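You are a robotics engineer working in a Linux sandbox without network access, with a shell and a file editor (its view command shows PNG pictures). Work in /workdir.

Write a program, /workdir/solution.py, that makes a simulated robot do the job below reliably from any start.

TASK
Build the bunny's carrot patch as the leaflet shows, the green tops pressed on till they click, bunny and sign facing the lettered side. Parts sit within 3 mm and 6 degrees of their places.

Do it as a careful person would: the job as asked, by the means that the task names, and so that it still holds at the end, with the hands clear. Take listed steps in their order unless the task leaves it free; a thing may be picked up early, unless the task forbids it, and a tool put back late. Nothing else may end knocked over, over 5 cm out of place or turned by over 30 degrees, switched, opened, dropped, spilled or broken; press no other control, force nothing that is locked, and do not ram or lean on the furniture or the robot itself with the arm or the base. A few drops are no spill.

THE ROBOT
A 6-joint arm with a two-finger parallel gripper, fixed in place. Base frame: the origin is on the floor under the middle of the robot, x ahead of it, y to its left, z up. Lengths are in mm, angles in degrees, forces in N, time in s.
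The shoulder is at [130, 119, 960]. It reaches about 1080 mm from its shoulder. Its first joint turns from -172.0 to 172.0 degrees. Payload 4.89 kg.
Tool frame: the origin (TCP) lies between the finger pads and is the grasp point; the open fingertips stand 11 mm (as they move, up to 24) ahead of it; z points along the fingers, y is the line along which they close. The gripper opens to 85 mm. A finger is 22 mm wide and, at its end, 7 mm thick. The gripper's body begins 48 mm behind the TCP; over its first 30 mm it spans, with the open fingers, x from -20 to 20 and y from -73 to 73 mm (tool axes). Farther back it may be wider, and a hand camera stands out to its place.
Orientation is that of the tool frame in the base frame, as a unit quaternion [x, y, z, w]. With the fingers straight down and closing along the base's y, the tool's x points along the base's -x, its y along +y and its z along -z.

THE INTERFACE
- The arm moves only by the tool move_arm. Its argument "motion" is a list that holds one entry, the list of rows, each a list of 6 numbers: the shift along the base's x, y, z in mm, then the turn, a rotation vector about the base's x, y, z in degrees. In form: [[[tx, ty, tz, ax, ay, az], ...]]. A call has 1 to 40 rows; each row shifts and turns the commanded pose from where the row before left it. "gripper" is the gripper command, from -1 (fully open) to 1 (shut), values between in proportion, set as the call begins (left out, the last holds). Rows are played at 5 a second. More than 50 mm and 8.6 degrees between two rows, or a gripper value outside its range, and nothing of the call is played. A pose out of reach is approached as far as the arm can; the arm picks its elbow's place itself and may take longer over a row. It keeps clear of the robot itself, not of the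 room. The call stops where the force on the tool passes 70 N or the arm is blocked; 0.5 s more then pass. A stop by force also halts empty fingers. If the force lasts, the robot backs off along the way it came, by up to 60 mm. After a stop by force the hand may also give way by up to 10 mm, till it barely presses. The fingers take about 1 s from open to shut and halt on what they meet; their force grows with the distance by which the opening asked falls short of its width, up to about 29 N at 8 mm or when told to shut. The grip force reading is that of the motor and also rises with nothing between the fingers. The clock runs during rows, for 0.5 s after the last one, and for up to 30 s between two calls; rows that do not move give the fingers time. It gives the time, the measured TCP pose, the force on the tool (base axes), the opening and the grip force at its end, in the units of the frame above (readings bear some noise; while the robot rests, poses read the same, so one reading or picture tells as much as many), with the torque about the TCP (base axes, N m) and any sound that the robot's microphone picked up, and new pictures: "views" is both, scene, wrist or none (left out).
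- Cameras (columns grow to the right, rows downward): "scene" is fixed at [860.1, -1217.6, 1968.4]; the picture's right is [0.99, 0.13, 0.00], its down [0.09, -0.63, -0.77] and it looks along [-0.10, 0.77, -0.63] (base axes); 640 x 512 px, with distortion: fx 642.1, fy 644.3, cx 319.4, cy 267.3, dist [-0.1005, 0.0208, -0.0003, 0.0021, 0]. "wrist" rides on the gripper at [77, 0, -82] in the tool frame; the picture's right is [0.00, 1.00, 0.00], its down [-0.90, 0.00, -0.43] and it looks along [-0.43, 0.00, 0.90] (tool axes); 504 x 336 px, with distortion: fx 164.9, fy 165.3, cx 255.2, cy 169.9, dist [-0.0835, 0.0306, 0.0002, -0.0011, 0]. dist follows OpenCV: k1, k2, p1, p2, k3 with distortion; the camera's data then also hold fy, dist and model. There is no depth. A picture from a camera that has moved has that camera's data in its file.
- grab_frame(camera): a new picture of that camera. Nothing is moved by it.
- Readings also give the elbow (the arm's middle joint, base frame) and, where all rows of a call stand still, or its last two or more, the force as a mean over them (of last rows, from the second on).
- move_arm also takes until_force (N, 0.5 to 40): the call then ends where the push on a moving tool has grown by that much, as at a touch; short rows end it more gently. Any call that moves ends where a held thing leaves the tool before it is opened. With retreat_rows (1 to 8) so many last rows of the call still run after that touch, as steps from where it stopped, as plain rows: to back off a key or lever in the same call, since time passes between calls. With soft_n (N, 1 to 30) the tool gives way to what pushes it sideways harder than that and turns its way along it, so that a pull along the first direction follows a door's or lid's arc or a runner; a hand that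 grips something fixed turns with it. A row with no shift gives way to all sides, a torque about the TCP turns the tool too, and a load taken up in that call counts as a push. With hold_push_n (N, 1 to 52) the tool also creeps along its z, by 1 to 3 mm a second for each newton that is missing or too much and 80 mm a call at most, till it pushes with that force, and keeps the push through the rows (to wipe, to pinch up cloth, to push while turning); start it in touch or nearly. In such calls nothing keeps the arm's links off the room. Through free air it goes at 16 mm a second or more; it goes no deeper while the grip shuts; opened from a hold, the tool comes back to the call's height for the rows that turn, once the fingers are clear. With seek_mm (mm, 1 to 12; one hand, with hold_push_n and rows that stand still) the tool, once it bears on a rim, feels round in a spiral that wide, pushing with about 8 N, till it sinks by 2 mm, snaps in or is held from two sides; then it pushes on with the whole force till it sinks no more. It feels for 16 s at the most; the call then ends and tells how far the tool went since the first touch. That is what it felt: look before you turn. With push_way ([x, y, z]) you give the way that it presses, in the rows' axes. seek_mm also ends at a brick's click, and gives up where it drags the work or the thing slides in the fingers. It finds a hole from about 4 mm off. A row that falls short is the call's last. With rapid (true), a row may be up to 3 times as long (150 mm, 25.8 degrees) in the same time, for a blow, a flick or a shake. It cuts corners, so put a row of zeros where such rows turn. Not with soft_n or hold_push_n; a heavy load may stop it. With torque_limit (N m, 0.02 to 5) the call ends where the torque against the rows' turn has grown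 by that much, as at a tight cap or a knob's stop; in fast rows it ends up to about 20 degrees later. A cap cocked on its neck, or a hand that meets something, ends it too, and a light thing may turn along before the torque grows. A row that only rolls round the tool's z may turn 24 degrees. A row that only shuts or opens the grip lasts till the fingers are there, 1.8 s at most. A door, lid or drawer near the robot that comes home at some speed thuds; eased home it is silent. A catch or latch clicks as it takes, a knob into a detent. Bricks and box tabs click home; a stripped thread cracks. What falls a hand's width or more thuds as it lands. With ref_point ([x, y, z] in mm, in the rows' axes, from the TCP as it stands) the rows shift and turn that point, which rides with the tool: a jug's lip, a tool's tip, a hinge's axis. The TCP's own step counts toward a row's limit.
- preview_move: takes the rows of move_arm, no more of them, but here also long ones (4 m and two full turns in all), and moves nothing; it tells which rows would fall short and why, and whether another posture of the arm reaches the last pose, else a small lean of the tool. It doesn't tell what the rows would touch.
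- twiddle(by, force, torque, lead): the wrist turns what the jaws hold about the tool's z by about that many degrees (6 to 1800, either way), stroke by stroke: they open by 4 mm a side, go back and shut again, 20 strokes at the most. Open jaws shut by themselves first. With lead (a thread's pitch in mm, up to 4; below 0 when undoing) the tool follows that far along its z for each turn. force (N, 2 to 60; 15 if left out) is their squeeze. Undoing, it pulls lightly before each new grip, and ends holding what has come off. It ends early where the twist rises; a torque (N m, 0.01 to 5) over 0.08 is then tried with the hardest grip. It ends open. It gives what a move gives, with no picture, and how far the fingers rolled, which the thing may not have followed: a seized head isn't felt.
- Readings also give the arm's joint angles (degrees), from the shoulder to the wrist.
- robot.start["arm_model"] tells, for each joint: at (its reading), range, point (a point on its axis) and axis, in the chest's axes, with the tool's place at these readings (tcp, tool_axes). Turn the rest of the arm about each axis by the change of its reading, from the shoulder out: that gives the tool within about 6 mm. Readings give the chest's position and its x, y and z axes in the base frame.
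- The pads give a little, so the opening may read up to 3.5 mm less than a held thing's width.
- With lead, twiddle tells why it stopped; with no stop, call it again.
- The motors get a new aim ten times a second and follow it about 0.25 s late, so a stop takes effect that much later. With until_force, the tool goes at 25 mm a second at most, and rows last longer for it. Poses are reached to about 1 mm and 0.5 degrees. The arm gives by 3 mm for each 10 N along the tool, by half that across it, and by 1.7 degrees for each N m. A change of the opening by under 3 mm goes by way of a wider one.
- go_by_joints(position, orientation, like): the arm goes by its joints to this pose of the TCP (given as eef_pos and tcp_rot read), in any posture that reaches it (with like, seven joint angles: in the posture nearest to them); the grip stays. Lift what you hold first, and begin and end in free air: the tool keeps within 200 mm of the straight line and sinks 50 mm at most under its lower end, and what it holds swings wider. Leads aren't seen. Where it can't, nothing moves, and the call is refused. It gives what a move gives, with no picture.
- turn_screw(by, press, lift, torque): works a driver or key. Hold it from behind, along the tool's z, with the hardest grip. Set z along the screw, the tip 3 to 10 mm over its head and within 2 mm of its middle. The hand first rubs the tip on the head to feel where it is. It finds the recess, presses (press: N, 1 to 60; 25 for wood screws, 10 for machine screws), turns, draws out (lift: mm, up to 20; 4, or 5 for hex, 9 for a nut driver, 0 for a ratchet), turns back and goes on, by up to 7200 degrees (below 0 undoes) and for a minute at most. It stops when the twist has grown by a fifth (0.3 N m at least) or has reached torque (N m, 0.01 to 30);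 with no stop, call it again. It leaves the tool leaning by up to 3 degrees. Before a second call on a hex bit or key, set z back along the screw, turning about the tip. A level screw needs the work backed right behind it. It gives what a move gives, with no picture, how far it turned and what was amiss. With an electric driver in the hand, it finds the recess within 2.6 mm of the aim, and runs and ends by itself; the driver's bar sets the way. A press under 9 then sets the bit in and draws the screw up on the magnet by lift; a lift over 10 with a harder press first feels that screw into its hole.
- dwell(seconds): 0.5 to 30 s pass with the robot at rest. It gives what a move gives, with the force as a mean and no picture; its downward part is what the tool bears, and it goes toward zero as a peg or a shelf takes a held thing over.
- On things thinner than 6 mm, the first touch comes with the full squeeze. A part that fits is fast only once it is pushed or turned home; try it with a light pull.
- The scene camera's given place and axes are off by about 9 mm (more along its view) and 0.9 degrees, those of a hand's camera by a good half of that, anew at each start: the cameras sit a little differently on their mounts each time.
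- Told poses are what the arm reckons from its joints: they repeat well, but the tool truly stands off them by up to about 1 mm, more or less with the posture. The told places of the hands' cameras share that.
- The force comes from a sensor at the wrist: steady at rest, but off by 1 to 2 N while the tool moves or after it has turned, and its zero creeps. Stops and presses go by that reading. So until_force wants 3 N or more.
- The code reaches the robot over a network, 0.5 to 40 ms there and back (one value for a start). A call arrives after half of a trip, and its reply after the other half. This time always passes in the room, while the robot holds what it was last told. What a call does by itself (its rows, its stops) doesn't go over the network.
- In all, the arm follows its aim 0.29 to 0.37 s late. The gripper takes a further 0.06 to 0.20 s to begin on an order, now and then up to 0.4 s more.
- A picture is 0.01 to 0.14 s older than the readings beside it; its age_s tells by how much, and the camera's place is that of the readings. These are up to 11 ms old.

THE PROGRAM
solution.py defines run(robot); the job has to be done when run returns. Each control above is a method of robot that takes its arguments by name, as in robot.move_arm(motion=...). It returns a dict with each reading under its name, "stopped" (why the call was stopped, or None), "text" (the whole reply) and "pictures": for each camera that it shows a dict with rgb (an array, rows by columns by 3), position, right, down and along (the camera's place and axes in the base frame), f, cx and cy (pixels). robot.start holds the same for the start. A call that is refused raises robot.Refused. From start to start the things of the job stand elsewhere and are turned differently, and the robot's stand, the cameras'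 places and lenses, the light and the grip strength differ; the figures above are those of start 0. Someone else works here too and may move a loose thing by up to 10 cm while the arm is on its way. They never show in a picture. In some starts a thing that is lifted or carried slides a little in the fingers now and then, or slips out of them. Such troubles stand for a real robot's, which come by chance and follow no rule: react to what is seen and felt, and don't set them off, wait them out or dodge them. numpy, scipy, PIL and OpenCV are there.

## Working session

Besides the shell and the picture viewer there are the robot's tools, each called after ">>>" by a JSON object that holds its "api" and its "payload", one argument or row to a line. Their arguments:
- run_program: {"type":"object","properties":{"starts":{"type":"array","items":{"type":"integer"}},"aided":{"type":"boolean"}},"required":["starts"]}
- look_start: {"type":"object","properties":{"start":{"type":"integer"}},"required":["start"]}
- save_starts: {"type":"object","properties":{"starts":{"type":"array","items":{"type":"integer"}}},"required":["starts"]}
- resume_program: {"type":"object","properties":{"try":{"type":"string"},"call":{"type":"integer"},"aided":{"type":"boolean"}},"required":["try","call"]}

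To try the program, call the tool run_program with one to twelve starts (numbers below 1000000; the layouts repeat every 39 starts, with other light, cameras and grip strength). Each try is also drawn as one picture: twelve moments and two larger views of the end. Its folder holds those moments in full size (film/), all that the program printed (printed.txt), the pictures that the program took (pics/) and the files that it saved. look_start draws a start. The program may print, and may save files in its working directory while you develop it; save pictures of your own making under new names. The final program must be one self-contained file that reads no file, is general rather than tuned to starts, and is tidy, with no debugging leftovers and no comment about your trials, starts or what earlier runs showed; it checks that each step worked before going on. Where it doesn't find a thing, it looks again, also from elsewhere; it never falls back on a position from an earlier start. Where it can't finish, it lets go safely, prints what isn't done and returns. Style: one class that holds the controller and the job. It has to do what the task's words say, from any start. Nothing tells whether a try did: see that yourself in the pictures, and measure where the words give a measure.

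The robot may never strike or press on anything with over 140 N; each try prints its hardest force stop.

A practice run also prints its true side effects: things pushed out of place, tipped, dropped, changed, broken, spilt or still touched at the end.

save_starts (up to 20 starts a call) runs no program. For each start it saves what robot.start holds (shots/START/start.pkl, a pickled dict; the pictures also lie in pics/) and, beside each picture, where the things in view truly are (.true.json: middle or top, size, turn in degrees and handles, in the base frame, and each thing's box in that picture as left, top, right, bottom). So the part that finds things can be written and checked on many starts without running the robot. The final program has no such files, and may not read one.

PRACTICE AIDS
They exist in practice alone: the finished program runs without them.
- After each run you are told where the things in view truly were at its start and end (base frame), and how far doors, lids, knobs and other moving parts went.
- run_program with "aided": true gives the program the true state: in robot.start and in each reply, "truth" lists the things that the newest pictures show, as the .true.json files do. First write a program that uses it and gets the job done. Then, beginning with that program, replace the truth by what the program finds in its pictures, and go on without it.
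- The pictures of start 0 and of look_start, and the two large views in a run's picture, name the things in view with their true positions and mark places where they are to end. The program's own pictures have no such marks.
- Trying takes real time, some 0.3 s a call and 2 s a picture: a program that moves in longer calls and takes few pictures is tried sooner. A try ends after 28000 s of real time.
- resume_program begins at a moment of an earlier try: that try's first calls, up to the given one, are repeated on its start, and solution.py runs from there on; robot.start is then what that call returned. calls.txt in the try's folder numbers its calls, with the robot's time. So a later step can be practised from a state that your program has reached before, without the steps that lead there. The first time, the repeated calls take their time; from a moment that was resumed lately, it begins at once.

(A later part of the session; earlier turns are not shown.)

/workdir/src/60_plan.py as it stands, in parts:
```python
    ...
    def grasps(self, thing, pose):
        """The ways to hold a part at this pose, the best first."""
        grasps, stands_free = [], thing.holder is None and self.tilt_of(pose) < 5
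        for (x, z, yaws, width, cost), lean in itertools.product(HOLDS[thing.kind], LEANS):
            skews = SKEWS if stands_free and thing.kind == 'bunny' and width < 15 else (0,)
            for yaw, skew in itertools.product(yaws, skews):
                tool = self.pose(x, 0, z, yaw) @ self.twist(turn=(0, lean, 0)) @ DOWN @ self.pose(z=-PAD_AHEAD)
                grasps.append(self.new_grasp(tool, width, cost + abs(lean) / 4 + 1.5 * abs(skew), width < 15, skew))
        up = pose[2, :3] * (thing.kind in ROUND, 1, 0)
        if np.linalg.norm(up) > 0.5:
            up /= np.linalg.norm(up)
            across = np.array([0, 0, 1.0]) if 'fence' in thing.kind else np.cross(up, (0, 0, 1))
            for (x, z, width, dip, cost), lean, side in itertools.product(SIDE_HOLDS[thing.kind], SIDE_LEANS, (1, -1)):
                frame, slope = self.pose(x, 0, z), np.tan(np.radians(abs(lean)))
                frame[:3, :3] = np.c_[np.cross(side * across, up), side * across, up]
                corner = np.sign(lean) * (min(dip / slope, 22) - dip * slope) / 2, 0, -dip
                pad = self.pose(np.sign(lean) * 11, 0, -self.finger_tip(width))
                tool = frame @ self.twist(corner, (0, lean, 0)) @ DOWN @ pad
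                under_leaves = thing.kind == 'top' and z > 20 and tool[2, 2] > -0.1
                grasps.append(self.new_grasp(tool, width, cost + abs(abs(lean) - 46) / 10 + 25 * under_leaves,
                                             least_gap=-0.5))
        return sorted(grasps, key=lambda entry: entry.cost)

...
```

```bash
cd /workdir && sed -i 's/z > 20 and tool\[2, 2\] > -0.1/z > 20 and tool[2, 2] > 0.2/' src/60_plan.py && tmp/mk.sh && cat src/00_head.py src/05_init.py src/10_geom.py src/20_shapes.py
```

```text
2144 solution.py
"""Builds the bunny's carrot patch in the order of the leaflet.

Lengths are in mm and angles in degrees. Each part has its origin in the middle of its foot, z up,
x along its width and its front towards -y. Poses are 4 x 4 matrices.
"""
import contextlib
import itertools

import cv2
import numpy as np
from scipy.optimize import least_squares
from scipy.spatial import ConvexHull
from scipy.spatial.transform import Rotation

TABLE = 740.0
BED_TOP, POST_TOP, RACK_TOP, TRAY_TOP, HOLDER_FLOOR = 30.0, 86.0, 20.0, 24.0, 6.0
CARROT_HOLES = ((-50.0, -24.0), (0.0, -24.0), (50.0, -24.0))
SIGN_HOLE, BUNNY_HOLE = (-42.0, 26.0), (42.0, 26.0)
RACK_SLOTS = ((-75.0, 'short fence'), (-25.0, 'short fence'), (25.0, 'long fence'), (75.0, 'long fence'))
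TRAY_PEGS = ((-62.0, -70.0), (0.0, -70.0), (62.0, -70.0))
TRAY_SIGN = (-45.0, 70.0)
LEAFLET_FACE = np.array([[1, 0, 0, 0], [0, 0.892, 0.452, -96.5], [0, -0.452, 0.892, 0], [0, 0, 0, 1]])
HOLE_DEPTH, CARROT_SHOULDER, PEG_LENGTH = 22.0, 73.0, 9.0
ROUND, HOLDERS = ('carrot', 'top'), ('bed', 'rack', 'tray')
LIGHT, DARK, PLAIN = (1, 1, 1), (-1, -1, -1), (0, 0, 0)

# The least turn about its upright after which a part looks the same.
SYMMETRY = {'long fence': 180, 'short fence': 180, 'sign': 360, 'bunny': 360, 'carrot': 15, 'top': 72}

# Where the pads may take a part from its top: x, z, the hand's yaws, the width there, and how much to shun it.
HOLDS = {'long fence': [(0, z, (0, 180), 6.0, cost) for z, cost in ((30, 0), (38, 5), (46, 14))] +
                       [(x, z, (0, 180), 6.0, cost) for z, cost in ((38, 14), (46, 24)) for x in (-69, 69)],
         'short fence': [(0, z, (0, 180), 6.0, cost) for z, cost in ((30, 0), (38, 5), (46, 14))],
         'sign': [(0, z, (0, 180), 8.0, cost) for z, cost in ((95, 0), (114, 6))],
         'bunny': [(0, 88, (0, 180), 14.4, 0), (0, 85, (90, 270), 33.6, 6), (0, 116, (0, 180), 13.0, 14)],
         'carrot': [(0, z, range(0, 360, 15), 26.4, cost) for z, cost in ((46, 0), (56, 3))],
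         'top': [(0, 21, range(18, 360, 36), 21.0, 0)]}
LEANS = (0, -8, 8, -16, 16, -24, 24, -32, 32, -40, 40, -48, 48, -56, 56, -64, 64)
SKEWS = (0, -15, 15, -25, 25)

# Where they may take a part that lies on its side: x, z, the width there, their dip below its middle, the cost.
SIDE_HOLDS = {'long fence': [(x, 26.1, 52.2, 2.1, abs(x) / 5) for x in (-9.8, 9.8, -29.5, 29.5, -49.2, 49.2)],
              'short fence': [(x, 26.1, 52.2, 2.1, abs(x) / 5) for x in (0, -18.2, 18.2, -36.4, 36.4)],
              'sign': [(0, 112, 58.0, 3.2, 0), (0, 75, 14.0, 3.2, 0), (0, 50, 14.0, 3.2, 8)],
              'bunny': [(0, 84, 33.6, 6.0, 0), (0, 50, 45.0, 6.0, 0), (0, 14, 27.6, 6.0, 12)],
              'carrot': [(0, 60, 26.4, 12.0, 0), (0, 42, 23.6, 10.3, 6)],
              'top': [(0, 34, 21.0, 7.5, 0), (0, 10, 15.0, 6.5, 6)]}
SIDE_LEANS = (1, 20, 30, 38, 46, 54, 62, -20, -28)

# Where to feel for a hole that was missed: along the pads and across them. A carrot has twice the play.
OFFSETS = ((0, 0), (0, 0), (1.2, 0), (-1.2, 0), (0, 1.1), (0, -1.1), (2.4, 0), (-2.4, 0))
PAD_AHEAD, TAKING_PLAY, LEAVING_PLAY, LEAST_GAP, MOST_COST = 12.0, 15.0, 8.0, 2.0, 70.0

# Log of red and of blue over green, against the table's: middle and spread; then the range of log brightness.
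COLOURS = {'table': (0.0, 0.0, 0.045, 0.045, -1.3, 0.6), 'walnut': (0.31, -0.05, 0.08, 0.08, -1.4, -0.35),
           'pine': (0.26, -0.15, 0.05, 0.06, -0.6, 0.6), 'beige': (0.19, -0.055, 0.045, 0.05, -1.1, 0.4),
           'white': (0.11, 0.075, 0.05, 0.05, -0.9, 0.9), 'orange': (0.75, -0.75, 0.22, 0.35, -1.6, 0.4),
           'yellow': (0.25, -0.95, 0.12, 0.3, -1.2, 0.5), 'leaf': (-0.32, -0.62, 0.2, 0.28, -1.8, 0.0)}

SHOULDER = np.array([60.0, 0.0, 960.0])
UPPER_ARM, FOREARM, OFFSET, WRIST, HAND = 425.0, 392.25, 134.0, 100.0, 242.0
LINK_RADII = (68.0,) * 5 + (52.0,) * 9
SPARE_REACH, LEAST_RADIUS, FARTHEST = 5.0, 270.0, 1150.0
ROW_SHIFT, ROW_TURN = 42.0, 8.0
DEAD_BAND = np.array([0.7, 0.7, 0.7, 0.32, 0.32, 0.32])
MOUNT_SPREAD = np.array([6.0, 6.0, 6.0, 0.5, 0.5, 0.5])
ABOVE_PARTS, DRAW_BACK, SEATED, MOST_MOVES = 160.0, 42.0, 7.0, 18
BATCH = 3000
DOWN = np.diag([-1.0, 1.0, -1.0, 1.0])


class Record:
    """A bundle of named values."""

    def __init__(self, **values):
        self.__dict__.update(values)


class Trouble(Exception):
    """A step did not work."""


class Missing(Trouble):
    """A thing is not where it was."""

    def __init__(self, thing):
        super().__init__(f'the {thing.kind} is not where it was')
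        self.thing = thing


class CarrotPatch:
    """The controller and the job."""

    def __init__(self, robot):
        self.robot = robot
        self.reply = robot.start
        self.random = np.random.default_rng(0)
        self.finger_cache = {}
        self.shapes = self.build_shapes()
        self.things = []
        self.held, self.clicked = None, False
        self.table = TABLE
        self.green = None
        self.bed = self.leaflet = self.rack = self.tray = None
        self.overview, self.excused, self.failed_poses = [], [], []
        self.command = self.tool()
        data, eye = robot.start['pictures']['wrist'], np.eye(4)
        eye[:3, :3] = Rotation.from_matrix(np.array([data['right'], data['down'], data['along']]).T).as_matrix()
        eye[:3, 3] = data['position']
        self.told_mount = np.linalg.inv(self.command) @ eye
        self.mount = self.told_mount.copy()

    # ------------------------------------------------------------------ poses and solids

    @staticmethod
    def pose(x=0.0, y=0.0, z=0.0, yaw=0.0):
        c, s = np.cos(np.radians(yaw)), np.sin(np.radians(yaw))
        return np.array([[c, -s, 0, x], [s, c, 0, y], [0, 0, 1, z], [0, 0, 0, 1.0]])

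    @staticmethod
    def twist(shift=(0, 0, 0), turn=(0, 0, 0)):
        T = np.eye(4)
        T[:3, :3] = Rotation.from_rotvec(np.array(turn, float), degrees=True).as_matrix()
        T[:3, 3] = shift
        return T

    @staticmethod
    def untwist(T):
        return np.r_[T[:3, 3], Rotation.from_matrix(T[:3, :3]).as_rotvec(degrees=True)]

    @staticmethod
    def apply(T, points):
        return np.asarray(points, float) @ T[:3, :3].T + T[:3, 3]

    @staticmethod
    def yaw_of(T):
        return float(np.degrees(np.arctan2(T[1, 0], T[0, 0])))

    @staticmethod
    def tilt_of(T):
        return float(np.degrees(np.arccos(min(1.0, abs(T[2, 2]))))) if T[2, 2] > 0 else 90.0

    @staticmethod
    def batches(array, size=BATCH):
        return [array[k:k + size] for k in range(0, len(array), size)]

    def box(self, x0, x1, y0, y1, z0, z1):
        return self.grid((x0, x1), (y0, y1), (z0, z1))

    @staticmethod
    def grid(xs, ys, zs):
        return np.array([[x, y, z] for x in xs for y in ys for z in zs], float)

    @staticmethod
    def slab(outline, thickness):
        return np.array([[x, y, z] for x, z in outline for y in (-thickness / 2, thickness / 2)], float)

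    @staticmethod
    def oval(x, z, rx, rz, lean=0.0, count=24):
        a, b = np.linspace(0, 2 * np.pi, count, endpoint=False), np.radians(lean)
        u, v = rx * np.cos(a), rz * np.sin(a)
        return np.c_[x + u * np.cos(b) + v * np.sin(b), z - u * np.sin(b) + v * np.cos(b)]

    @staticmethod
    def lathe(profile, count=32):
        turns = np.linspace(0, 2 * np.pi, count, endpoint=False)
        return np.array([[r * np.cos(a), r * np.sin(a), z] for r, z in profile for a in turns])

    @staticmethod
    def solid(points):
        """A convex body: its corners, bounding planes and bounding sphere."""
        hull = ConvexHull(points)
        corners = hull.points[hull.vertices]
        middle = (corners.min(0) + corners.max(0)) / 2
        outline = hull.points
        if len(corners) <= 16:
            outline = np.vstack([corners + part * (corner - corners) for corner in corners for part in (0, 0.25, 0.5)])
        return Record(hull=hull, corners=corners, outline=outline, planes=np.unique(hull.equations.round(6), axis=0),
                      middle=middle, radius=np.linalg.norm(corners - middle, axis=1).max())

    def shape(self, bodies, marks=(), step=2.5, tints=()):
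        """A union of convex bodies, with points along its edges and along flat marks on it.

        An edge row holds point, tangent, the normals of its two faces, and the colour direction in
        which the inner side differs from the outer one. A mark is (closed outline, normal, tint).
        """
        solids = [self.solid(points) for points in bodies]
        rows = []

        def along(a, b, first, second, colour, is_mark):
            length = np.linalg.norm(b - a)
            count = max(1, int(round(length / step)))
            for part in (np.arange(count) + 0.5) / count:
                rows.append(np.r_[a + part * (b - a), (b - a) / length, first, second, colour,
                                  length / count / step, is_mark])

        for body, tint in itertools.zip_longest(solids, tints, fillvalue=PLAIN):
            hull = body.hull
            for face, corners in enumerate(hull.simplices):
                for k, other in enumerate(hull.neighbors[face]):
                    first, second = hull.equations[face, :3], hull.equations[other, :3]
                    if other > face and first @ second < 0.99999:
                        along(*hull.points[np.delete(corners, k)], first, second, tint, 0)
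        edges = np.array(rows)
        first, second = edges[:, 6:9], edges[:, 9:12]
        buried = np.zeros(len(edges), bool)
        for a, b in ((first, second), (second, first)):
            probe = edges[:, :3] + 0.2 * a - 0.05 * b
            for body in solids:
                buried |= (probe @ body.planes[:, :3].T + body.planes[:, 3]).max(1) < 0
        rows = list(edges[~buried])
        for outline, normal, colour in marks:
            outline, normal = np.array(outline, float), np.array(normal, float)
            for a, b in zip(outline, np.roll(outline, -1, 0)):
                out = np.cross(b - a, normal)
                out *= np.sign(out @ (a - outline.mean(0))) / np.linalg.norm(out)
                along(a, b, normal, out, colour, 1)
        corners = np.vstack([body.corners for body in solids])
        return Record(solids=solids, edges=np.array(rows), low=corners.min(0), high=corners.max(0))

    def hidden(self, eye, points, solids):
        """Which of the points are screened from the eye by these solids (all in one frame)."""
        rays = points - eye
        lengths = np.linalg.norm(rays, axis=1)
        rays = rays / lengths[:, None]
        result = np.zeros(len(points), bool)
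        for body in solids:
            to = body.middle - eye
            near = np.flatnonzero(~result & (to @ to - np.clip(rays @ to, 0, None) ** 2 < body.radius ** 2))
            if len(near):
                rate = rays[near] @ body.planes[:, :3].T
                gap = -(body.planes[:, :3] @ eye + body.planes[:, 3] + 0.03)
                reach = gap / np.where(np.abs(rate) < 1e-9, 1e-9, rate)
                enter = np.where(rate < -1e-9, reach, 0.0).max(1)
                leave = np.minimum(np.where(rate > -1e-9, reach, 1e9).min(1), lengths[near] - 0.05)
                result[near] = enter < leave
        return result
    # ------------------------------------------------------------------ the kit and the hand

    def build_shapes(self):
        def ring(x, y, z, radius):
            return [(u, v, z) for u, v in self.oval(x, y, radius, radius, count=20)], (0, 0, 1), DARK

        def frame(x, y, z, length, width):
            corners = ((-1, -1), (1, -1), (1, 1), (-1, 1))
            return [(x + a * length / 2, y + b * width / 2, z) for a, b in corners], (0, 0, 1), DARK

        bodies = [self.box(-113, 113, -79, 79, 0, BED_TOP)]
        for a in (-1, 1):
            for b in (-1, 1):
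                for x0, x1, y0, y1 in ((96.1, 109.8, 62.1, 75.8), (90.1, 96.1, 69.8, 75.8),
                                       (103.8, 109.8, 56.1, 62.1), (90.1, 96.1, 56.1, 62.1)):
                    bodies.append(self.box(a * x0, a * x1, b * y0, b * y1, BED_TOP, POST_TOP))
        marks = [ring(x, y, BED_TOP, 9.4) for x, y in CARROT_HOLES]
        marks += [frame(*SIGN_HOLE, BED_TOP, 15.6, 9.6), frame(*BUNNY_HOLE, BED_TOP, 29.6, 15.6)]
        shapes = {'bed': self.shape(bodies, marks)}
        shapes['rack'] = self.shape([self.box(-107.5, 107.5, -95, 95, 0, RACK_TOP)], step=4)
        marks = [ring(x, 0, TRAY_TOP, 9.4) for x, _ in TRAY_PEGS] + [frame(45, 70, TRAY_TOP, 29.6, 15.6)]
        shapes['tray'] = self.shape([self.box(-95, 95, -105, 105, 0, TRAY_TOP)], marks, 3)
        for kind, length, count in (('long fence', 190, 10), ('short fence', 122, 7)):
            bodies = [self.box(6 - length / 2, length / 2 - 6, -1.9, 1.9, z, z + 8) for z in (9.1, 29.5)]
            for x in np.linspace(-0.5, 0.5, count) * (length - 12.9):
                picket = ((-6.45, 0), (6.45, 0), (6.45, 45.4), (0, 52.2), (-6.45, 45.4))
                bodies.append(self.slab([(x + u, z) for u, z in picket], 5.7))
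            shapes[kind] = self.shape(bodies, step=2)
        shapes['sign'] = self.shape([self.box(-7, 7, -4, 4, 0, 101), self.box(-29, 29, -4, 4, 100, 130)], step=2)
        bodies = [self.box(-13.8, 13.8, -7, 7, 0, 40), self.slab(self.oval(0, 50, 22.5, 25.6), 14),
                  self.slab(self.oval(0, 84.3, 16.8, 15.2), 14)]
        bodies += [self.slab(self.oval(9.5 * side, 112.2, 5.9, 19.1, 10.2 * side), 13) for side in (-1, 1)]
        shapes['bunny'] = self.shape(bodies, step=2)
        bodies = [self.lathe(((7.9, 0), (8.6, 22))),
                  self.lathe(((8.6, 22), (10.2, 32), (11.6, 42), (12.6, 52), (13.2, 61), (13, 67), (9.2, 73))),
                  self.lathe(((3, 72), (3, 79.5), (1.7, 82)), 16)]
        shapes['carrot'] = self.shape(bodies, step=1.5, tints=[(1, 0, -1)] * 2)
        leaf = self.lathe(((2.6, 0), (3.3, 11), (3.0, 22), (0.6, 31.5)), 10)
        bodies = [self.apply(self.pose(yaw=yaw) @ self.twist((1.9, 0, 17), (0, 17.6, 0)), leaf)
                  for yaw in range(0, 360, 72)]
        bodies.insert(0, self.lathe(((7.5, 0), (7.5, 19.7))))
        shapes['top'] = self.shape(bodies, step=1.5, tints=[(-0.5, 1, -0.7)] * 6)
        plan = self.apply(LEAFLET_FACE, ((53, 0, 15), (149, 0, 15), (149, 0, 85), (53, 0, 85)))
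        shapes['leaflet'] = self.shape([self.apply(LEAFLET_FACE, self.box(-210, 210, 0.1, 1, 0, 297))],
                                       [(plan, -LEAFLET_FACE[:3, 1], DARK)], 6)
        shapes['leaflet'].solids.append(self.solid(self.box(-214, 214, -92, 100, 0, 3)))
        self.add_blocks(shapes)
        self.add_probes(shapes)
        return shapes

    def add_blocks(self, shapes):
        """Rough bodies to keep clear of: frame, half sizes and the radius of the upright edges."""
        def block(half_x, half_y, low, high, x=0.0, y=0.0, corner=0.0, frame=np.eye(4)):
            return frame @ self.pose(x, y, (low + high) / 2), np.array([half_x, half_y, (high - low) / 2]), corner

        for shape in shapes.values():
            shape.blocks = [block(shape.high[0], shape.high[1], 0, shape.high[2])]
        shapes['bed'].blocks = [block(113, 79, 0, BED_TOP)] + [block(10, 10, 0, POST_TOP, x, y)
                                                               for x in (-100, 100) for y in (-66, 66)]
        shapes['sign'].blocks = [block(7, 4, 0, 100), block(29, 4, 100, 130)]
        shapes['bunny'].blocks = [block(22.5, 7, 0, 66), block(17.5, 7, 66, 131)]
        shapes['carrot'].blocks = [block(0, 0, 0, 73, corner=13.3), block(0, 0, 73, 82, corner=3)]
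        shapes['top'].blocks = [block(0, 0, 0, 47, corner=11.5)]
        shapes['leaflet'].blocks = [block(212, 20, 0, 299, y=19, frame=LEAFLET_FACE), block(212, 97, 0, 12),
                                    block(212, 35, 0, 267, y=65), block(1500, 200, 0, 1500, y=300)]

    def add_probes(self, shapes):
        """Points that show a colour (weight above 0) or lie beside it (below 0), for the coarse search."""
        def border(half_x, half_y, z):
            parts = (-0.85, -0.3, 0.3, 0.85)
            return np.vstack([self.grid(np.multiply(parts, half_x), (-half_y, half_y), (z,)),
                              self.grid((-half_x, half_x), np.multiply(parts, half_y), (z,))])

        for kind, colour in (('bed', 'walnut'), ('rack', 'pine'), ('tray', 'pine')):
            x, y, z = np.minimum(shapes[kind].high, (200, 200, BED_TOP))
            shapes[kind].probes = [(colour, 1.0, np.vstack([[(0, 0, z)], border(x - 9, y - 9, z)])),
                                   (colour, -0.5, border(x + 12, y + 12, z)), ('table', 0.5, border(x + 14, y + 14, 0))]
        shapes['bed'].probes.append(('white', 0.3, self.grid((-103, 103), (-69, 69), (POST_TOP - 8,))))
        for kind in ('long fence', 'short fence'):
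            x = shapes[kind].high[0]
            shapes[kind].probes = [('white', 1.0, self.grid(np.array([0, -0.9, -0.45, 0.45, 0.9]) * x, (0,), (33, 13))),
                                   ('white', -0.5, np.vstack([self.grid((-x - 14, x + 14), (0,), (33, 13)),
                                                              self.grid((-0.6 * x, 0.6 * x), (0,), (-12, 64))]))]
        shapes['sign'].probes = [('yellow', 1.0, self.grid((0, -22, 22), (0,), (108, 122))),
                                 ('pine', 0.4, self.grid((0,), (0,), (25, 50, 75))),
                                 ('yellow', -0.5, self.grid((-38, 0, 38), (0,), (90, 140)))]
        inner = [(0, 0, 50), (0, 0, 8), (0, 0, 25), (-15, 0, 50), (15, 0, 50), (0, 0, 70), (-9, 0, 85), (9, 0, 85),
                 (-10, 0, 114), (10, 0, 114)]
        outer = np.vstack([self.grid((-32, 32), (0,), (20, 55, 100)), self.grid((0,), (-20, 20), (20, 55, 100))])
        shapes['bunny'].probes = [('beige', 1.0, np.array(inner, float)), ('beige', -0.4, outer)]
        shapes['carrot'].probes = [('orange', 1.0, self.grid((0,), (0,), (50, 8, 22, 36, 66))),
                                   ('orange', -0.4, self.lathe(((22, 25), (26, 60)), 6))]
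        for kind in ('bunny', 'carrot'):
            shapes[kind].probes.append(('table', 0.5, self.lathe(((30, 0), (55, 0)), 6)))
        shapes['top'].probes = [('leaf', 1.0, self.grid((0,), (0,), (18, 5, 28))),
                                ('leaf', -0.4, self.lathe(((20, 15),), 6))]
        paper = np.vstack([self.grid((-180, -25, 25, 180), (0,), (25, 65)),
                           self.grid((-185, -85, 15, 120), (0,), (105, 245))])
        drawings = np.vstack([self.grid((-152, -51, 51, 152), (0,), (132, 213)),
                              self.grid((-120, -85, 75, 125), (0,), (45,))])
        ground = np.vstack([self.grid((-195, -100, 0, 100, 195), (-112,), (0,)), self.grid((-228, 228), (-85,), (0,))])
        plan = self.grid((101, 72, 130), (0,), (45, 32))
        shapes['leaflet'].probes = [(colour, share, self.apply(LEAFLET_FACE, points)) for colour, share, points in
                                    (('walnut', 0.7, plan), ('white', 1.0, paper), ('white', -1.0, drawings))]
        shapes['leaflet'].probes.append(('table', 0.7, ground))

    @staticmethod
    def finger_tip(width):
        """How far the fingertips stand ahead of the TCP at this opening."""
        return 24 - 57 + np.sqrt(57 ** 2 - (width / 2 - 5.5) ** 2)

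    def finger_solids(self, width):
        """The fingers, their links and the palm as the hand camera sees them, in the tool frame."""
        width = round(width)
        if width not in self.finger_cache:
            y, tip = width / 2, self.finger_tip(width)
            parts = ((11.5, ((y, tip), (y + 8, tip), (y + 15, tip - 12), (y + 15, tip - 38), (y, tip - 38))),
                     (19.5, ((y + 1, tip - 43), (y + 8, tip - 37), (y + 16, tip - 43), (22, -85), (6, -85))),
                     (14, ((y + 8, tip - 40), (y + 24, tip - 48), (y + 31, tip - 55), (73, -85), (60, -100),
                           (20, -85))))
            bodies = [self.box(-19, 19, -20, 20, -80, -49), self.lathe([(38, -72 - 4 * k) for k in range(16)], 24)]
            for side in (-1, 1):
                for half, outline in parts:
                    bodies.append([(x, side * u, z) for u, z in outline for x in (-half, half)])
            self.finger_cache[width] = [self.solid(np.array(body, float)) for body in bodies]
        return self.finger_cache[width]
```

```bash
cd /workdir && cat src/30_fit.py src/35_search.py
```

```text
    # ------------------------------------------------------------------ pictures

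    def make_view(self, reply):
        """A picture of the hand camera with its lens, the tool's pose, and its colours in two forms."""
        data = reply['pictures']['wrist']
        rgb = np.asarray(data['rgb'], np.float32)[..., :3]
        view = Record(rgb=rgb, tool=self.tool(), width=self.reply['width'],
                      focal=np.array([data['f'], data.get('fy', data['f'])]),
                      centre=np.array([data['cx'], data['cy']]), dist=np.array(data.get('dist', np.zeros(5)), float))
        view.linear = cv2.GaussianBlur((rgb / 255) ** 2, (0, 0), 0.6)
        view.log = np.log(cv2.GaussianBlur(rgb, (0, 0), 0.8) + 12)
        view.colours = {}
        return view

    def eye(self, view):
        return view.tool @ self.mount

    def project(self, view, points):
        """Pixels of points in the base frame; what the lens can't see lands far outside."""
        eye = self.eye(view)
        q = (points - eye[:3, 3]) @ eye[:3, :3]
        depth = np.maximum(q[..., 2], 1e-3)
        x, y = np.clip(q[..., 0] / depth, -4, 4), np.clip(q[..., 1] / depth, -4, 4)
        k1, k2, p1, p2, k3 = view.dist
        r = x * x + y * y
        gain = 1 + r * (k1 + r * (k2 + r * k3))
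        uv = np.stack([x * gain + 2 * p1 * x * y + p2 * (r + 2 * x * x),
                       y * gain + p1 * (r + 2 * y * y) + 2 * p2 * x * y], -1) * view.focal + view.centre
        limit = 1.5 * np.sum((np.array(view.rgb.shape[1::-1]) / 2 / view.focal) ** 2)
        uv[(q[..., 2] < 5) | (r > limit)] = -1000.0
        return uv

    @staticmethod
    def sample(image, uv, method=cv2.INTER_LINEAR):
        flat = np.asarray(uv, np.float32).reshape(-1, 2)
        count = len(flat)
        grid = np.zeros((count // 1024 + 1, 1024, 2), np.float32)
        grid.reshape(-1, 2)[:count] = flat
        values = cv2.remap(image, grid, None, method, borderMode=cv2.BORDER_REPLICATE)
        return values.reshape((-1,) + image.shape[2:])[:count].reshape(np.shape(uv)[:-1] + image.shape[2:])

    @staticmethod
    def inside(view, uv, margin=3):
        rows, columns = view.rgb.shape[:2]
        return (uv[..., 0] > margin) & (uv[..., 0] < columns - 1 - margin) & \
            (uv[..., 1] > margin) & (uv[..., 1] < rows - 1 - margin)

    def pose_in(self, view, thing):
        return view.tool @ thing.in_hand if thing.in_hand is not None else thing.pose

    def in_sight(self, view, points, skip=()):
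        """Which points lie in the picture, screened neither by the hand nor by a known thing."""
        seen = self.inside(view, self.project(view, points))
        eye = self.eye(view)[:3, 3]
        screens = [(self.pose_in(view, thing), self.shapes[thing.kind].solids) for thing in self.things
                   if thing not in skip]
        for pose, solids in screens + [(view.tool, self.finger_solids(view.width))]:
            if seen.any():
                back = np.linalg.inv(pose)
                seen[seen] = ~self.hidden(self.apply(back, eye), self.apply(back, points[seen]), solids)
        return seen

    def own_edges(self, view, thing):
        """The edge rows that the thing turns to the camera, with the outward side in columns 9 to 11."""
        shape, pose = self.shapes[thing.kind], self.pose_in(view, thing)
        eye = self.apply(np.linalg.inv(pose), self.eye(view)[:3, 3])
        edges = shape.edges
        sight = eye - edges[:, :3]
        sight /= np.linalg.norm(sight, axis=1)[:, None]
        first, second = np.sum(edges[:, 6:9] * sight, 1), np.sum(edges[:, 9:12] * sight, 1)
        mark = edges[:, 16] > 0
        outline = ~mark & (first * second < 0)
        sharp = np.sum(edges[:, 6:9] * edges[:, 9:12], 1) < 0.75
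        crease = ~mark & sharp & (np.minimum(first, second) > 0.15)
        end_on = np.abs(np.sum(edges[:, 3:6] * sight, 1)) > 0.97
        keep = (outline | crease | (mark & (first > 0.2))) & ~end_on
        edges, crease, mark = edges[keep], crease[keep], mark[keep]
        edges[~mark, 9:12] += edges[~mark, 6:9]
        beyond = eye + 3 * (edges[:, :3] + 0.5 * edges[:, 9:12] - eye)
        inner = ~mark & (crease | self.hidden(eye, beyond, shape.solids))
        edges[inner, 12:15], edges[inner, 16] = 0, -1
        edges[inner & (thing.kind not in HOLDERS), 15] *= 0.5
        edges[mark, 15] *= 2
        return edges[~self.hidden(eye, edges[:, :3], shape.solids)]

    def visible_edges(self, view, thing):
        """The thing's edge rows that show in the picture."""
        pose = self.pose_in(view, thing)
        edges = self.own_edges(view, thing) if thing.in_hand is None else thing.noted
        edges = edges[self.in_sight(view, self.apply(pose, edges[:, :3]), [thing])]
        if thing.in_hand is not None:
            return self.against_bed(view, self.apply(pose, edges[:, :3]), edges)
        for other in self.others(thing):
            if other.kind == thing.kind and thing.kind in ROUND:
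                back = np.linalg.inv(other.pose)
                eye = self.apply(back, self.eye(view)[:3, 3])
                beyond = eye + 3 * (self.apply(back @ pose, edges[:, :3] + 0.5 * edges[:, 9:12]) - eye)
                edges = edges[~self.hidden(eye, beyond, self.shapes[other.kind].solids)]
        return edges

    def against_bed(self, view, points, edges):
        """Edges of a held part: those before a post are dropped, those before a hole are lighter than it."""
        back = np.linalg.inv(self.bed.pose)
        eye, points = self.apply(back, self.eye(view)[:3, 3]), self.apply(back, points)
        fall = np.maximum(eye[2] - points[:, 2:], 1e-3)
        on_bed, on_posts = (eye + (points - eye) * (eye[2] - z) / fall for z in (BED_TOP, POST_TOP))
        holes = np.array(CARROT_HOLES + (SIGN_HOLE, BUNNY_HOLE))
        at_hole = np.linalg.norm(on_bed[:, None, :2] - holes, axis=2).min(1) < 22
        edges[at_hole & (points[:, 2] < BED_TOP + 40) & ~edges[:, 12:15].any(1), 12:15] = LIGHT
        at_post = np.all(np.abs(np.abs(on_posts[:, :2]) - (100, 66)) < 14, 1)
        return edges[~(at_post & (points[:, 2] < POST_TOP + 40))]

    def edge_geometry(self, view, thing, edges):
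        """For edge rows: points, pixels, outward normals, pixel motion per mm, and weights."""
        pose = self.pose_in(view, thing)
        points = self.apply(pose, edges[:, :3])
        uv = self.project(view, points)
        rate = np.stack([self.project(view, points + 0.1 * axis) - uv for axis in np.eye(3)], -1) / 0.1
        tangent = np.einsum('nij,nj->ni', rate, edges[:, 3:6] @ pose[:3, :3].T)
        size = np.linalg.norm(tangent, axis=1) + 1e-9
        normal = np.c_[tangent[:, 1], -tangent[:, 0]] / size[:, None]
        outward = np.einsum('nij,nj->ni', rate, edges[:, 9:12] @ pose[:3, :3].T)
        normal *= np.where(np.sum(normal * outward, 1) < 0, -1, 1)[:, None]
        return points, uv, normal, rate, edges[:, 15] * np.minimum(size, 1.5)

    @staticmethod
    def edge_strength(step, tint):
        """From 0 to 1: how much a step of log colour, inner less outer, looks like this edge."""
        size = np.linalg.norm(step, axis=-1)
        agree = np.sum(step * tint, -1) >= 0
        return size ** 2 / (size ** 2 + 0.12 ** 2) * np.where(agree, 1.0, 0.1)

    def find_edges(self, view, uv, normal, tint, reach):
        """Along each normal: the offset in pixels of the likeliest edge, and its strength."""
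        offsets = np.arange(-np.ceil(reach) - 1.5, np.ceil(reach) + 1.6, 0.5)
        line = uv[:, None] + offsets[None, :, None] * normal[:, None]
        side = 0.7 * np.c_[-normal[:, 1], normal[:, 0]][:, None]
        profile = (self.sample(view.linear, line + side, cv2.INTER_CUBIC) +
                   self.sample(view.linear, line - side, cv2.INTER_CUBIC)).clip(0) / 2
        size = np.linalg.norm(profile[:, :-2] - profile[:, 2:], axis=2)
        log = np.log(255 * np.sqrt(profile) + 12)
        step = 2 * (log[:, 1:-3] - log[:, 3:-1])
        strength, contrast = self.edge_strength(step, tint[:, None]), np.linalg.norm(step, axis=2)
        before, here, after = size[:, :-2], size[:, 1:-1], size[:, 2:]
        peak = (here >= before) & (here > after)
        where = offsets[2:-2] + 0.25 * (before - after) / np.minimum(before - 2 * here + after, -1e-9) * peak
        merit = peak * strength * np.sqrt(contrast)
        best = np.argmax(merit * np.exp(-0.5 * (where / (0.6 * reach)) ** 2), 1)
        index = np.arange(len(uv))
        return where[index, best], (peak * strength)[index, best]

    @staticmethod
    def twist_rate(points, frame):
        """How points move per mm and degree of a shift and turn in a frame's own axes."""
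        axes = frame[:3, :3].T
        turn = np.radians(np.cross(axes[None], (points - frame[:3, 3])[:, None]))
        return np.concatenate([np.broadcast_to(axes, turn.shape), turn], 1).transpose(0, 2, 1)

    def nudge(self, thing, change, pivot):
        """Moves the thing's estimate by a shift and turn about a frame that rides on it."""
        motion = pivot @ self.twist(change[:3], change[3:]) @ np.linalg.inv(pivot)
        if thing.in_hand is not None:
            thing.in_hand = thing.in_hand @ motion
        else:
            self.shift(thing, thing.pose @ motion)

    def shift(self, thing, pose):
        """Sets a thing's estimate; what stands in it goes along."""
        for rider in self.riders(thing):
            self.shift(rider, pose @ np.linalg.inv(thing.pose) @ rider.pose)
        thing.pose = pose

    def riders(self, thing):
        return [other for other in self.things if other.holder is thing]

    def align(self, views, thing, spread, pivot=np.eye(4), tries=1500):
        """Coarse search round the estimate for the pose whose edges meet those of the pictures."""
        spread = np.array(spread, float)
        for scale in (1.0, 0.35):
            changes = self.random.uniform(-1, 1, (tries, 6)) * spread * scale
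            changes[0] = 0
            score = np.zeros(tries)
            for view in views:
                edges = self.visible_edges(view, thing)
                if not len(edges):
                    continue
                share = max(1, len(edges) * len(views) // 500)
                edges = edges[::share]
                points, uv, normal, rate, weight = self.edge_geometry(view, thing, edges)
                motion = rate @ self.twist_rate(points, self.pose_in(view, thing) @ pivot)
                span = 1.0 + scale
                for part, tally in zip(self.batches(changes, 300), self.batches(score, 300)):
                    moved = uv + np.einsum('nij,hj->hni', motion, part)
                    step = self.sample(view.log, moved - span * normal) - self.sample(view.log, moved + span * normal)
                    tally += share * self.edge_strength(step / span, edges[:, 12:15]) @ weight
            score *= 1 - 0.02 * np.sum((changes / np.maximum(spread, 1e-6)) ** 2, 1)
            self.nudge(thing, changes[np.argmax(score)], pivot)

    def refine(self, views, thing, spread, pivot=np.eye(4), mount_spread=None, reaches=(3, 2, 1.5, 1.2, 1.2)):
        """Least squares on edges for a thing's pose and, if asked, the hand camera's mount.

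        The spreads are the expected errors of the estimates. Gives the share of the edges that were
        met (support) and the amount of edge in sight.
        """
        jitter = [0.3, 0.3, 0.3, 0.03, 0.03, 0.03] if len(views) > 1 and thing.in_hand is None else np.zeros(6)
        prior = np.r_[spread, np.zeros(6) if mount_spread is None else mount_spread, np.tile(jitter, len(views))]
        prior = 1 / np.maximum(prior, 1e-4) ** 2
        total, sighted = np.zeros(len(prior)), []
        met, amount = 0.0, 0.0
        for count, reach in enumerate(reaches):
            if count in (0, 2):
                sighted = [self.visible_edges(view, thing) for view in views]
            rows, misses, weights, amount = [], [], [], 0.0
            for k, (view, edges) in enumerate(zip(views, sighted)):
                if not len(edges):
                    continue
                points, uv, normal, rate, weight = self.edge_geometry(view, thing, edges)
                across = np.einsum('ni,nij->nj', normal, rate)[:, None]
                row = np.zeros((len(uv), len(prior)))
                row[:, :6] = (across @ self.twist_rate(points, self.pose_in(view, thing) @ pivot))[:, 0]
                camera = -(across @ self.twist_rate(points, self.eye(view)))[:, 0]
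                row[:, 6:12] = camera
                own = slice(12 + 6 * k, 18 + 6 * k)
                row[:, own] = camera
                uv = uv + (camera @ total[own])[:, None] * normal
                miss, strength = self.find_edges(view, uv, normal, edges[:, 12:15], reach)
                rows.append(row)
                misses.append(miss)
                weights.append(weight * strength)
                amount += weight.sum()
            if not rows:
                return Record(support=0.0, amount=0.0)
            rows, misses, weights = np.vstack(rows), np.concatenate(misses), np.concatenate(weights)
            change = np.zeros(len(prior))
            for _ in range(6):
                trust = weights / (1 + ((misses - rows @ change) / (0.3 * reach)) ** 2) ** 2 / 0.6 ** 2
                normal_matrix = rows.T @ (rows * trust[:, None]) + np.diag(prior)
                change = np.linalg.solve(normal_matrix, rows.T @ (trust * misses) - prior * total)
            met = weights[np.abs(misses - rows @ change) < 0.7].sum()
            total += change
            self.nudge(thing, change[:6] * (np.array(spread) > 0), pivot)
            if mount_spread is not None:
                self.mount = self.mount @ self.twist(change[6:9], change[9:12])
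        return Record(support=met / amount, amount=amount)

    # ------------------------------------------------------------------ finding things by their colours

    @staticmethod
    def hues(view):
        log = np.log(cv2.GaussianBlur(view.rgb, (0, 0), 0.9) + 4)
        return np.stack([log[..., 0] - log[..., 1], log[..., 2] - log[..., 1], log[..., 1]], -1)

    def learn_green(self, views):
        """Takes the table's green, the commonest greenish colour, as the measure for all colours."""
        hues = np.concatenate([self.hues(view)[::2, ::2].reshape(-1, 3) for view in views])
        weight = np.clip(-hues[:, 0] - hues[:, 1] - 0.12, 0, 0.12) * (hues[:, 2] > np.log(55))
        counts, reds, blues = np.histogram2d(hues[:, 0], hues[:, 1], 100, ((-0.6, 0.4), (-0.6, 0.4)), weights=weight)
        red, blue = np.unravel_index(np.argmax(cv2.GaussianBlur(counts, (0, 0), 1.5)), counts.shape)
        near = np.hypot(hues[:, 0] - reds[red] - 0.005, hues[:, 1] - blues[blue] - 0.005) < 0.035
        self.green = np.median(hues[near & (weight > 0)], 0)

    def colour_map(self, view, name):
        if name not in view.colours:
            red, blue, red_spread, blue_spread, dark, light = COLOURS[name]
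            hues = self.hues(view) - self.green
            distance = ((hues[..., 0] - red) / red_spread) ** 2 + ((hues[..., 1] - blue) / blue_spread) ** 2
            lit = np.clip(np.minimum(hues[..., 2] - dark, light - hues[..., 2]) / 0.15 + 0.5, 0, 1)
            view.colours[name] = (lit / (1 + (distance / 2.5) ** 2)).astype(np.float32)
        return view.colours[name]

    def open_area(self, view, screens):
        """A mask of the picture that is 0 on the hand and on the given things."""
        mask = np.ones(view.rgb.shape[:2], np.uint8)
        bodies = [(self.pose_in(view, thing), self.shapes[thing.kind].solids) for thing in screens]
        for pose, solids in bodies + [(view.tool, self.finger_solids(view.width))]:
            for body in solids:
                uv = self.project(view, self.apply(pose, body.outline))
                uv = uv[uv[:, 0] > -999].round().astype(np.int32)
                if len(uv) > 2:
                    cv2.fillConvexPoly(mask, cv2.convexHull(uv), 0)
        mask[[0, -1]] = mask[:, [0, -1]] = 0
        return cv2.erode(mask, np.ones((3, 3), np.uint8)).astype(np.float32)

    def colour_score(self, views, masks, probes, poses):
        """For each pose: how well the probes meet their colours, 1 at best."""
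        if len(poses) > BATCH:
            return np.concatenate([self.colour_score(views, masks, probes, part) for part in self.batches(poses)])
        score = np.zeros(len(poses))
        for colour, share, local in probes:
            points = np.einsum('nij,kj->nki', poses[:, :3, :3], local) + poses[:, None, :3, 3]
            met, amount = np.full(len(poses), 0.15 * (share < 0)), np.full(len(poses), 0.15)
            for view, mask in zip(views, masks):
                uv = self.project(view, points)
                distance = np.linalg.norm(poses[:, :3, 3] - self.eye(view)[:3, 3], axis=1)
                weight = self.sample(mask, uv) * np.minimum(450 / distance, 1)[:, None] ** 2 / len(local)
                met += np.sum(weight * self.sample(self.colour_map(view, colour), uv), 1)
                amount += weight.sum(1)
            score += abs(share) * np.log(0.05 + 0.95 * (met / amount if share > 0 else 1 - met / amount))
        return np.exp(score / sum(abs(share) for _, share, _ in probes))

    def colour_at(self, views, masks, colour, points, radius):
        """For each point: how well the colour shows close round it."""
        poses = np.tile(np.eye(4), (len(points), 1, 1))
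        poses[:, :3, 3] = points
        return self.colour_score(views, masks, [(colour, 1.0, self.lathe(((radius, 0),), 3))], poses)

    def scatter(self, pose, spread, count, pivot):
        """Random poses round this one; the spread is along the base's axes, about the pivot point."""
        changes = self.random.normal(size=(count, 6)) * spread
        changes[0] = 0
        turns, middle = Rotation.from_rotvec(changes[:, 3:], degrees=True).as_matrix(), self.apply(pose, pivot)
        poses = np.tile(pose, (count, 1, 1))
        poses[:, :3, :3] = turns @ pose[:3, :3]
        poses[:, :3, 3] = turns @ (pose[:3, 3] - middle) + middle + changes[:, :3]
        return poses

    def candidates(self, views, thing, centre, radius, yaws, screens):
        """The likeliest poses, by colour, of a thing that stands on the table within a circle: (score, pose)."""
        shape, back = self.shapes[thing.kind], np.linalg.inv(thing.pose)
        probes = list(shape.probes)
        for rider in self.riders(thing):
            probes += [(colour, 0.15 * share, self.apply(back @ rider.pose, local))
                       for colour, share, local in self.shapes[rider.kind].probes]
        masks = [self.open_area(view, screens) for view in views]
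        step = float(np.clip(shape.high[0] / 8, 6, 14))
        offsets, (colour, _, (core, *_)) = np.arange(-radius, radius + 1, step), probes[0]
        cells = self.grid(offsets + centre[0], offsets + centre[1], (self.table + core[2],))
        cells = cells[np.linalg.norm(cells[:, :2] - centre[:2], axis=1) <= radius]
        seen = self.colour_at(views, masks, colour, cells, step / 2)
        likely = cells[np.argsort(-seen)[:min(np.sum(seen > 0.2), 2500)]]
        trials = np.repeat([self.pose(yaw=yaw) for yaw in yaws], len(likely), 0)
        trials[:, :3, 3] = np.tile(likely, (len(yaws), 1)) - trials[:, :3, :3] @ core
        scores = self.colour_score(views, masks, probes, trials) if len(trials) else np.zeros(0)
        spread, found = np.array([step / 2, step / 2, 0, 0, 0, 6.0 * (len(yaws) > 1)]), []
        while len(found) < 4 and len(scores) and scores.max() > 0.25:
            pose = first = trials[np.argmax(scores)]
            for scale in (1.0, 1.0, 0.5, 0.3):
                poses = self.scatter(pose, scale * spread, 200, core)
                fine = self.colour_score(views, masks, probes, poses)
                pose = poses[np.argmax(fine)]
            found.append((fine.max(), pose))
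            apart = np.linalg.norm(trials[:, :3, 3] - first[:3, 3], axis=1) > 5 * step
            turned = np.einsum('nij,ij->n', trials[:, :3, :3], first[:3, :3]) < 1 + 2 * np.cos(np.radians(40))
            trials, scores = trials[apart | turned], scores[apart | turned]
        return sorted(found, key=lambda entry: -entry[0])
```

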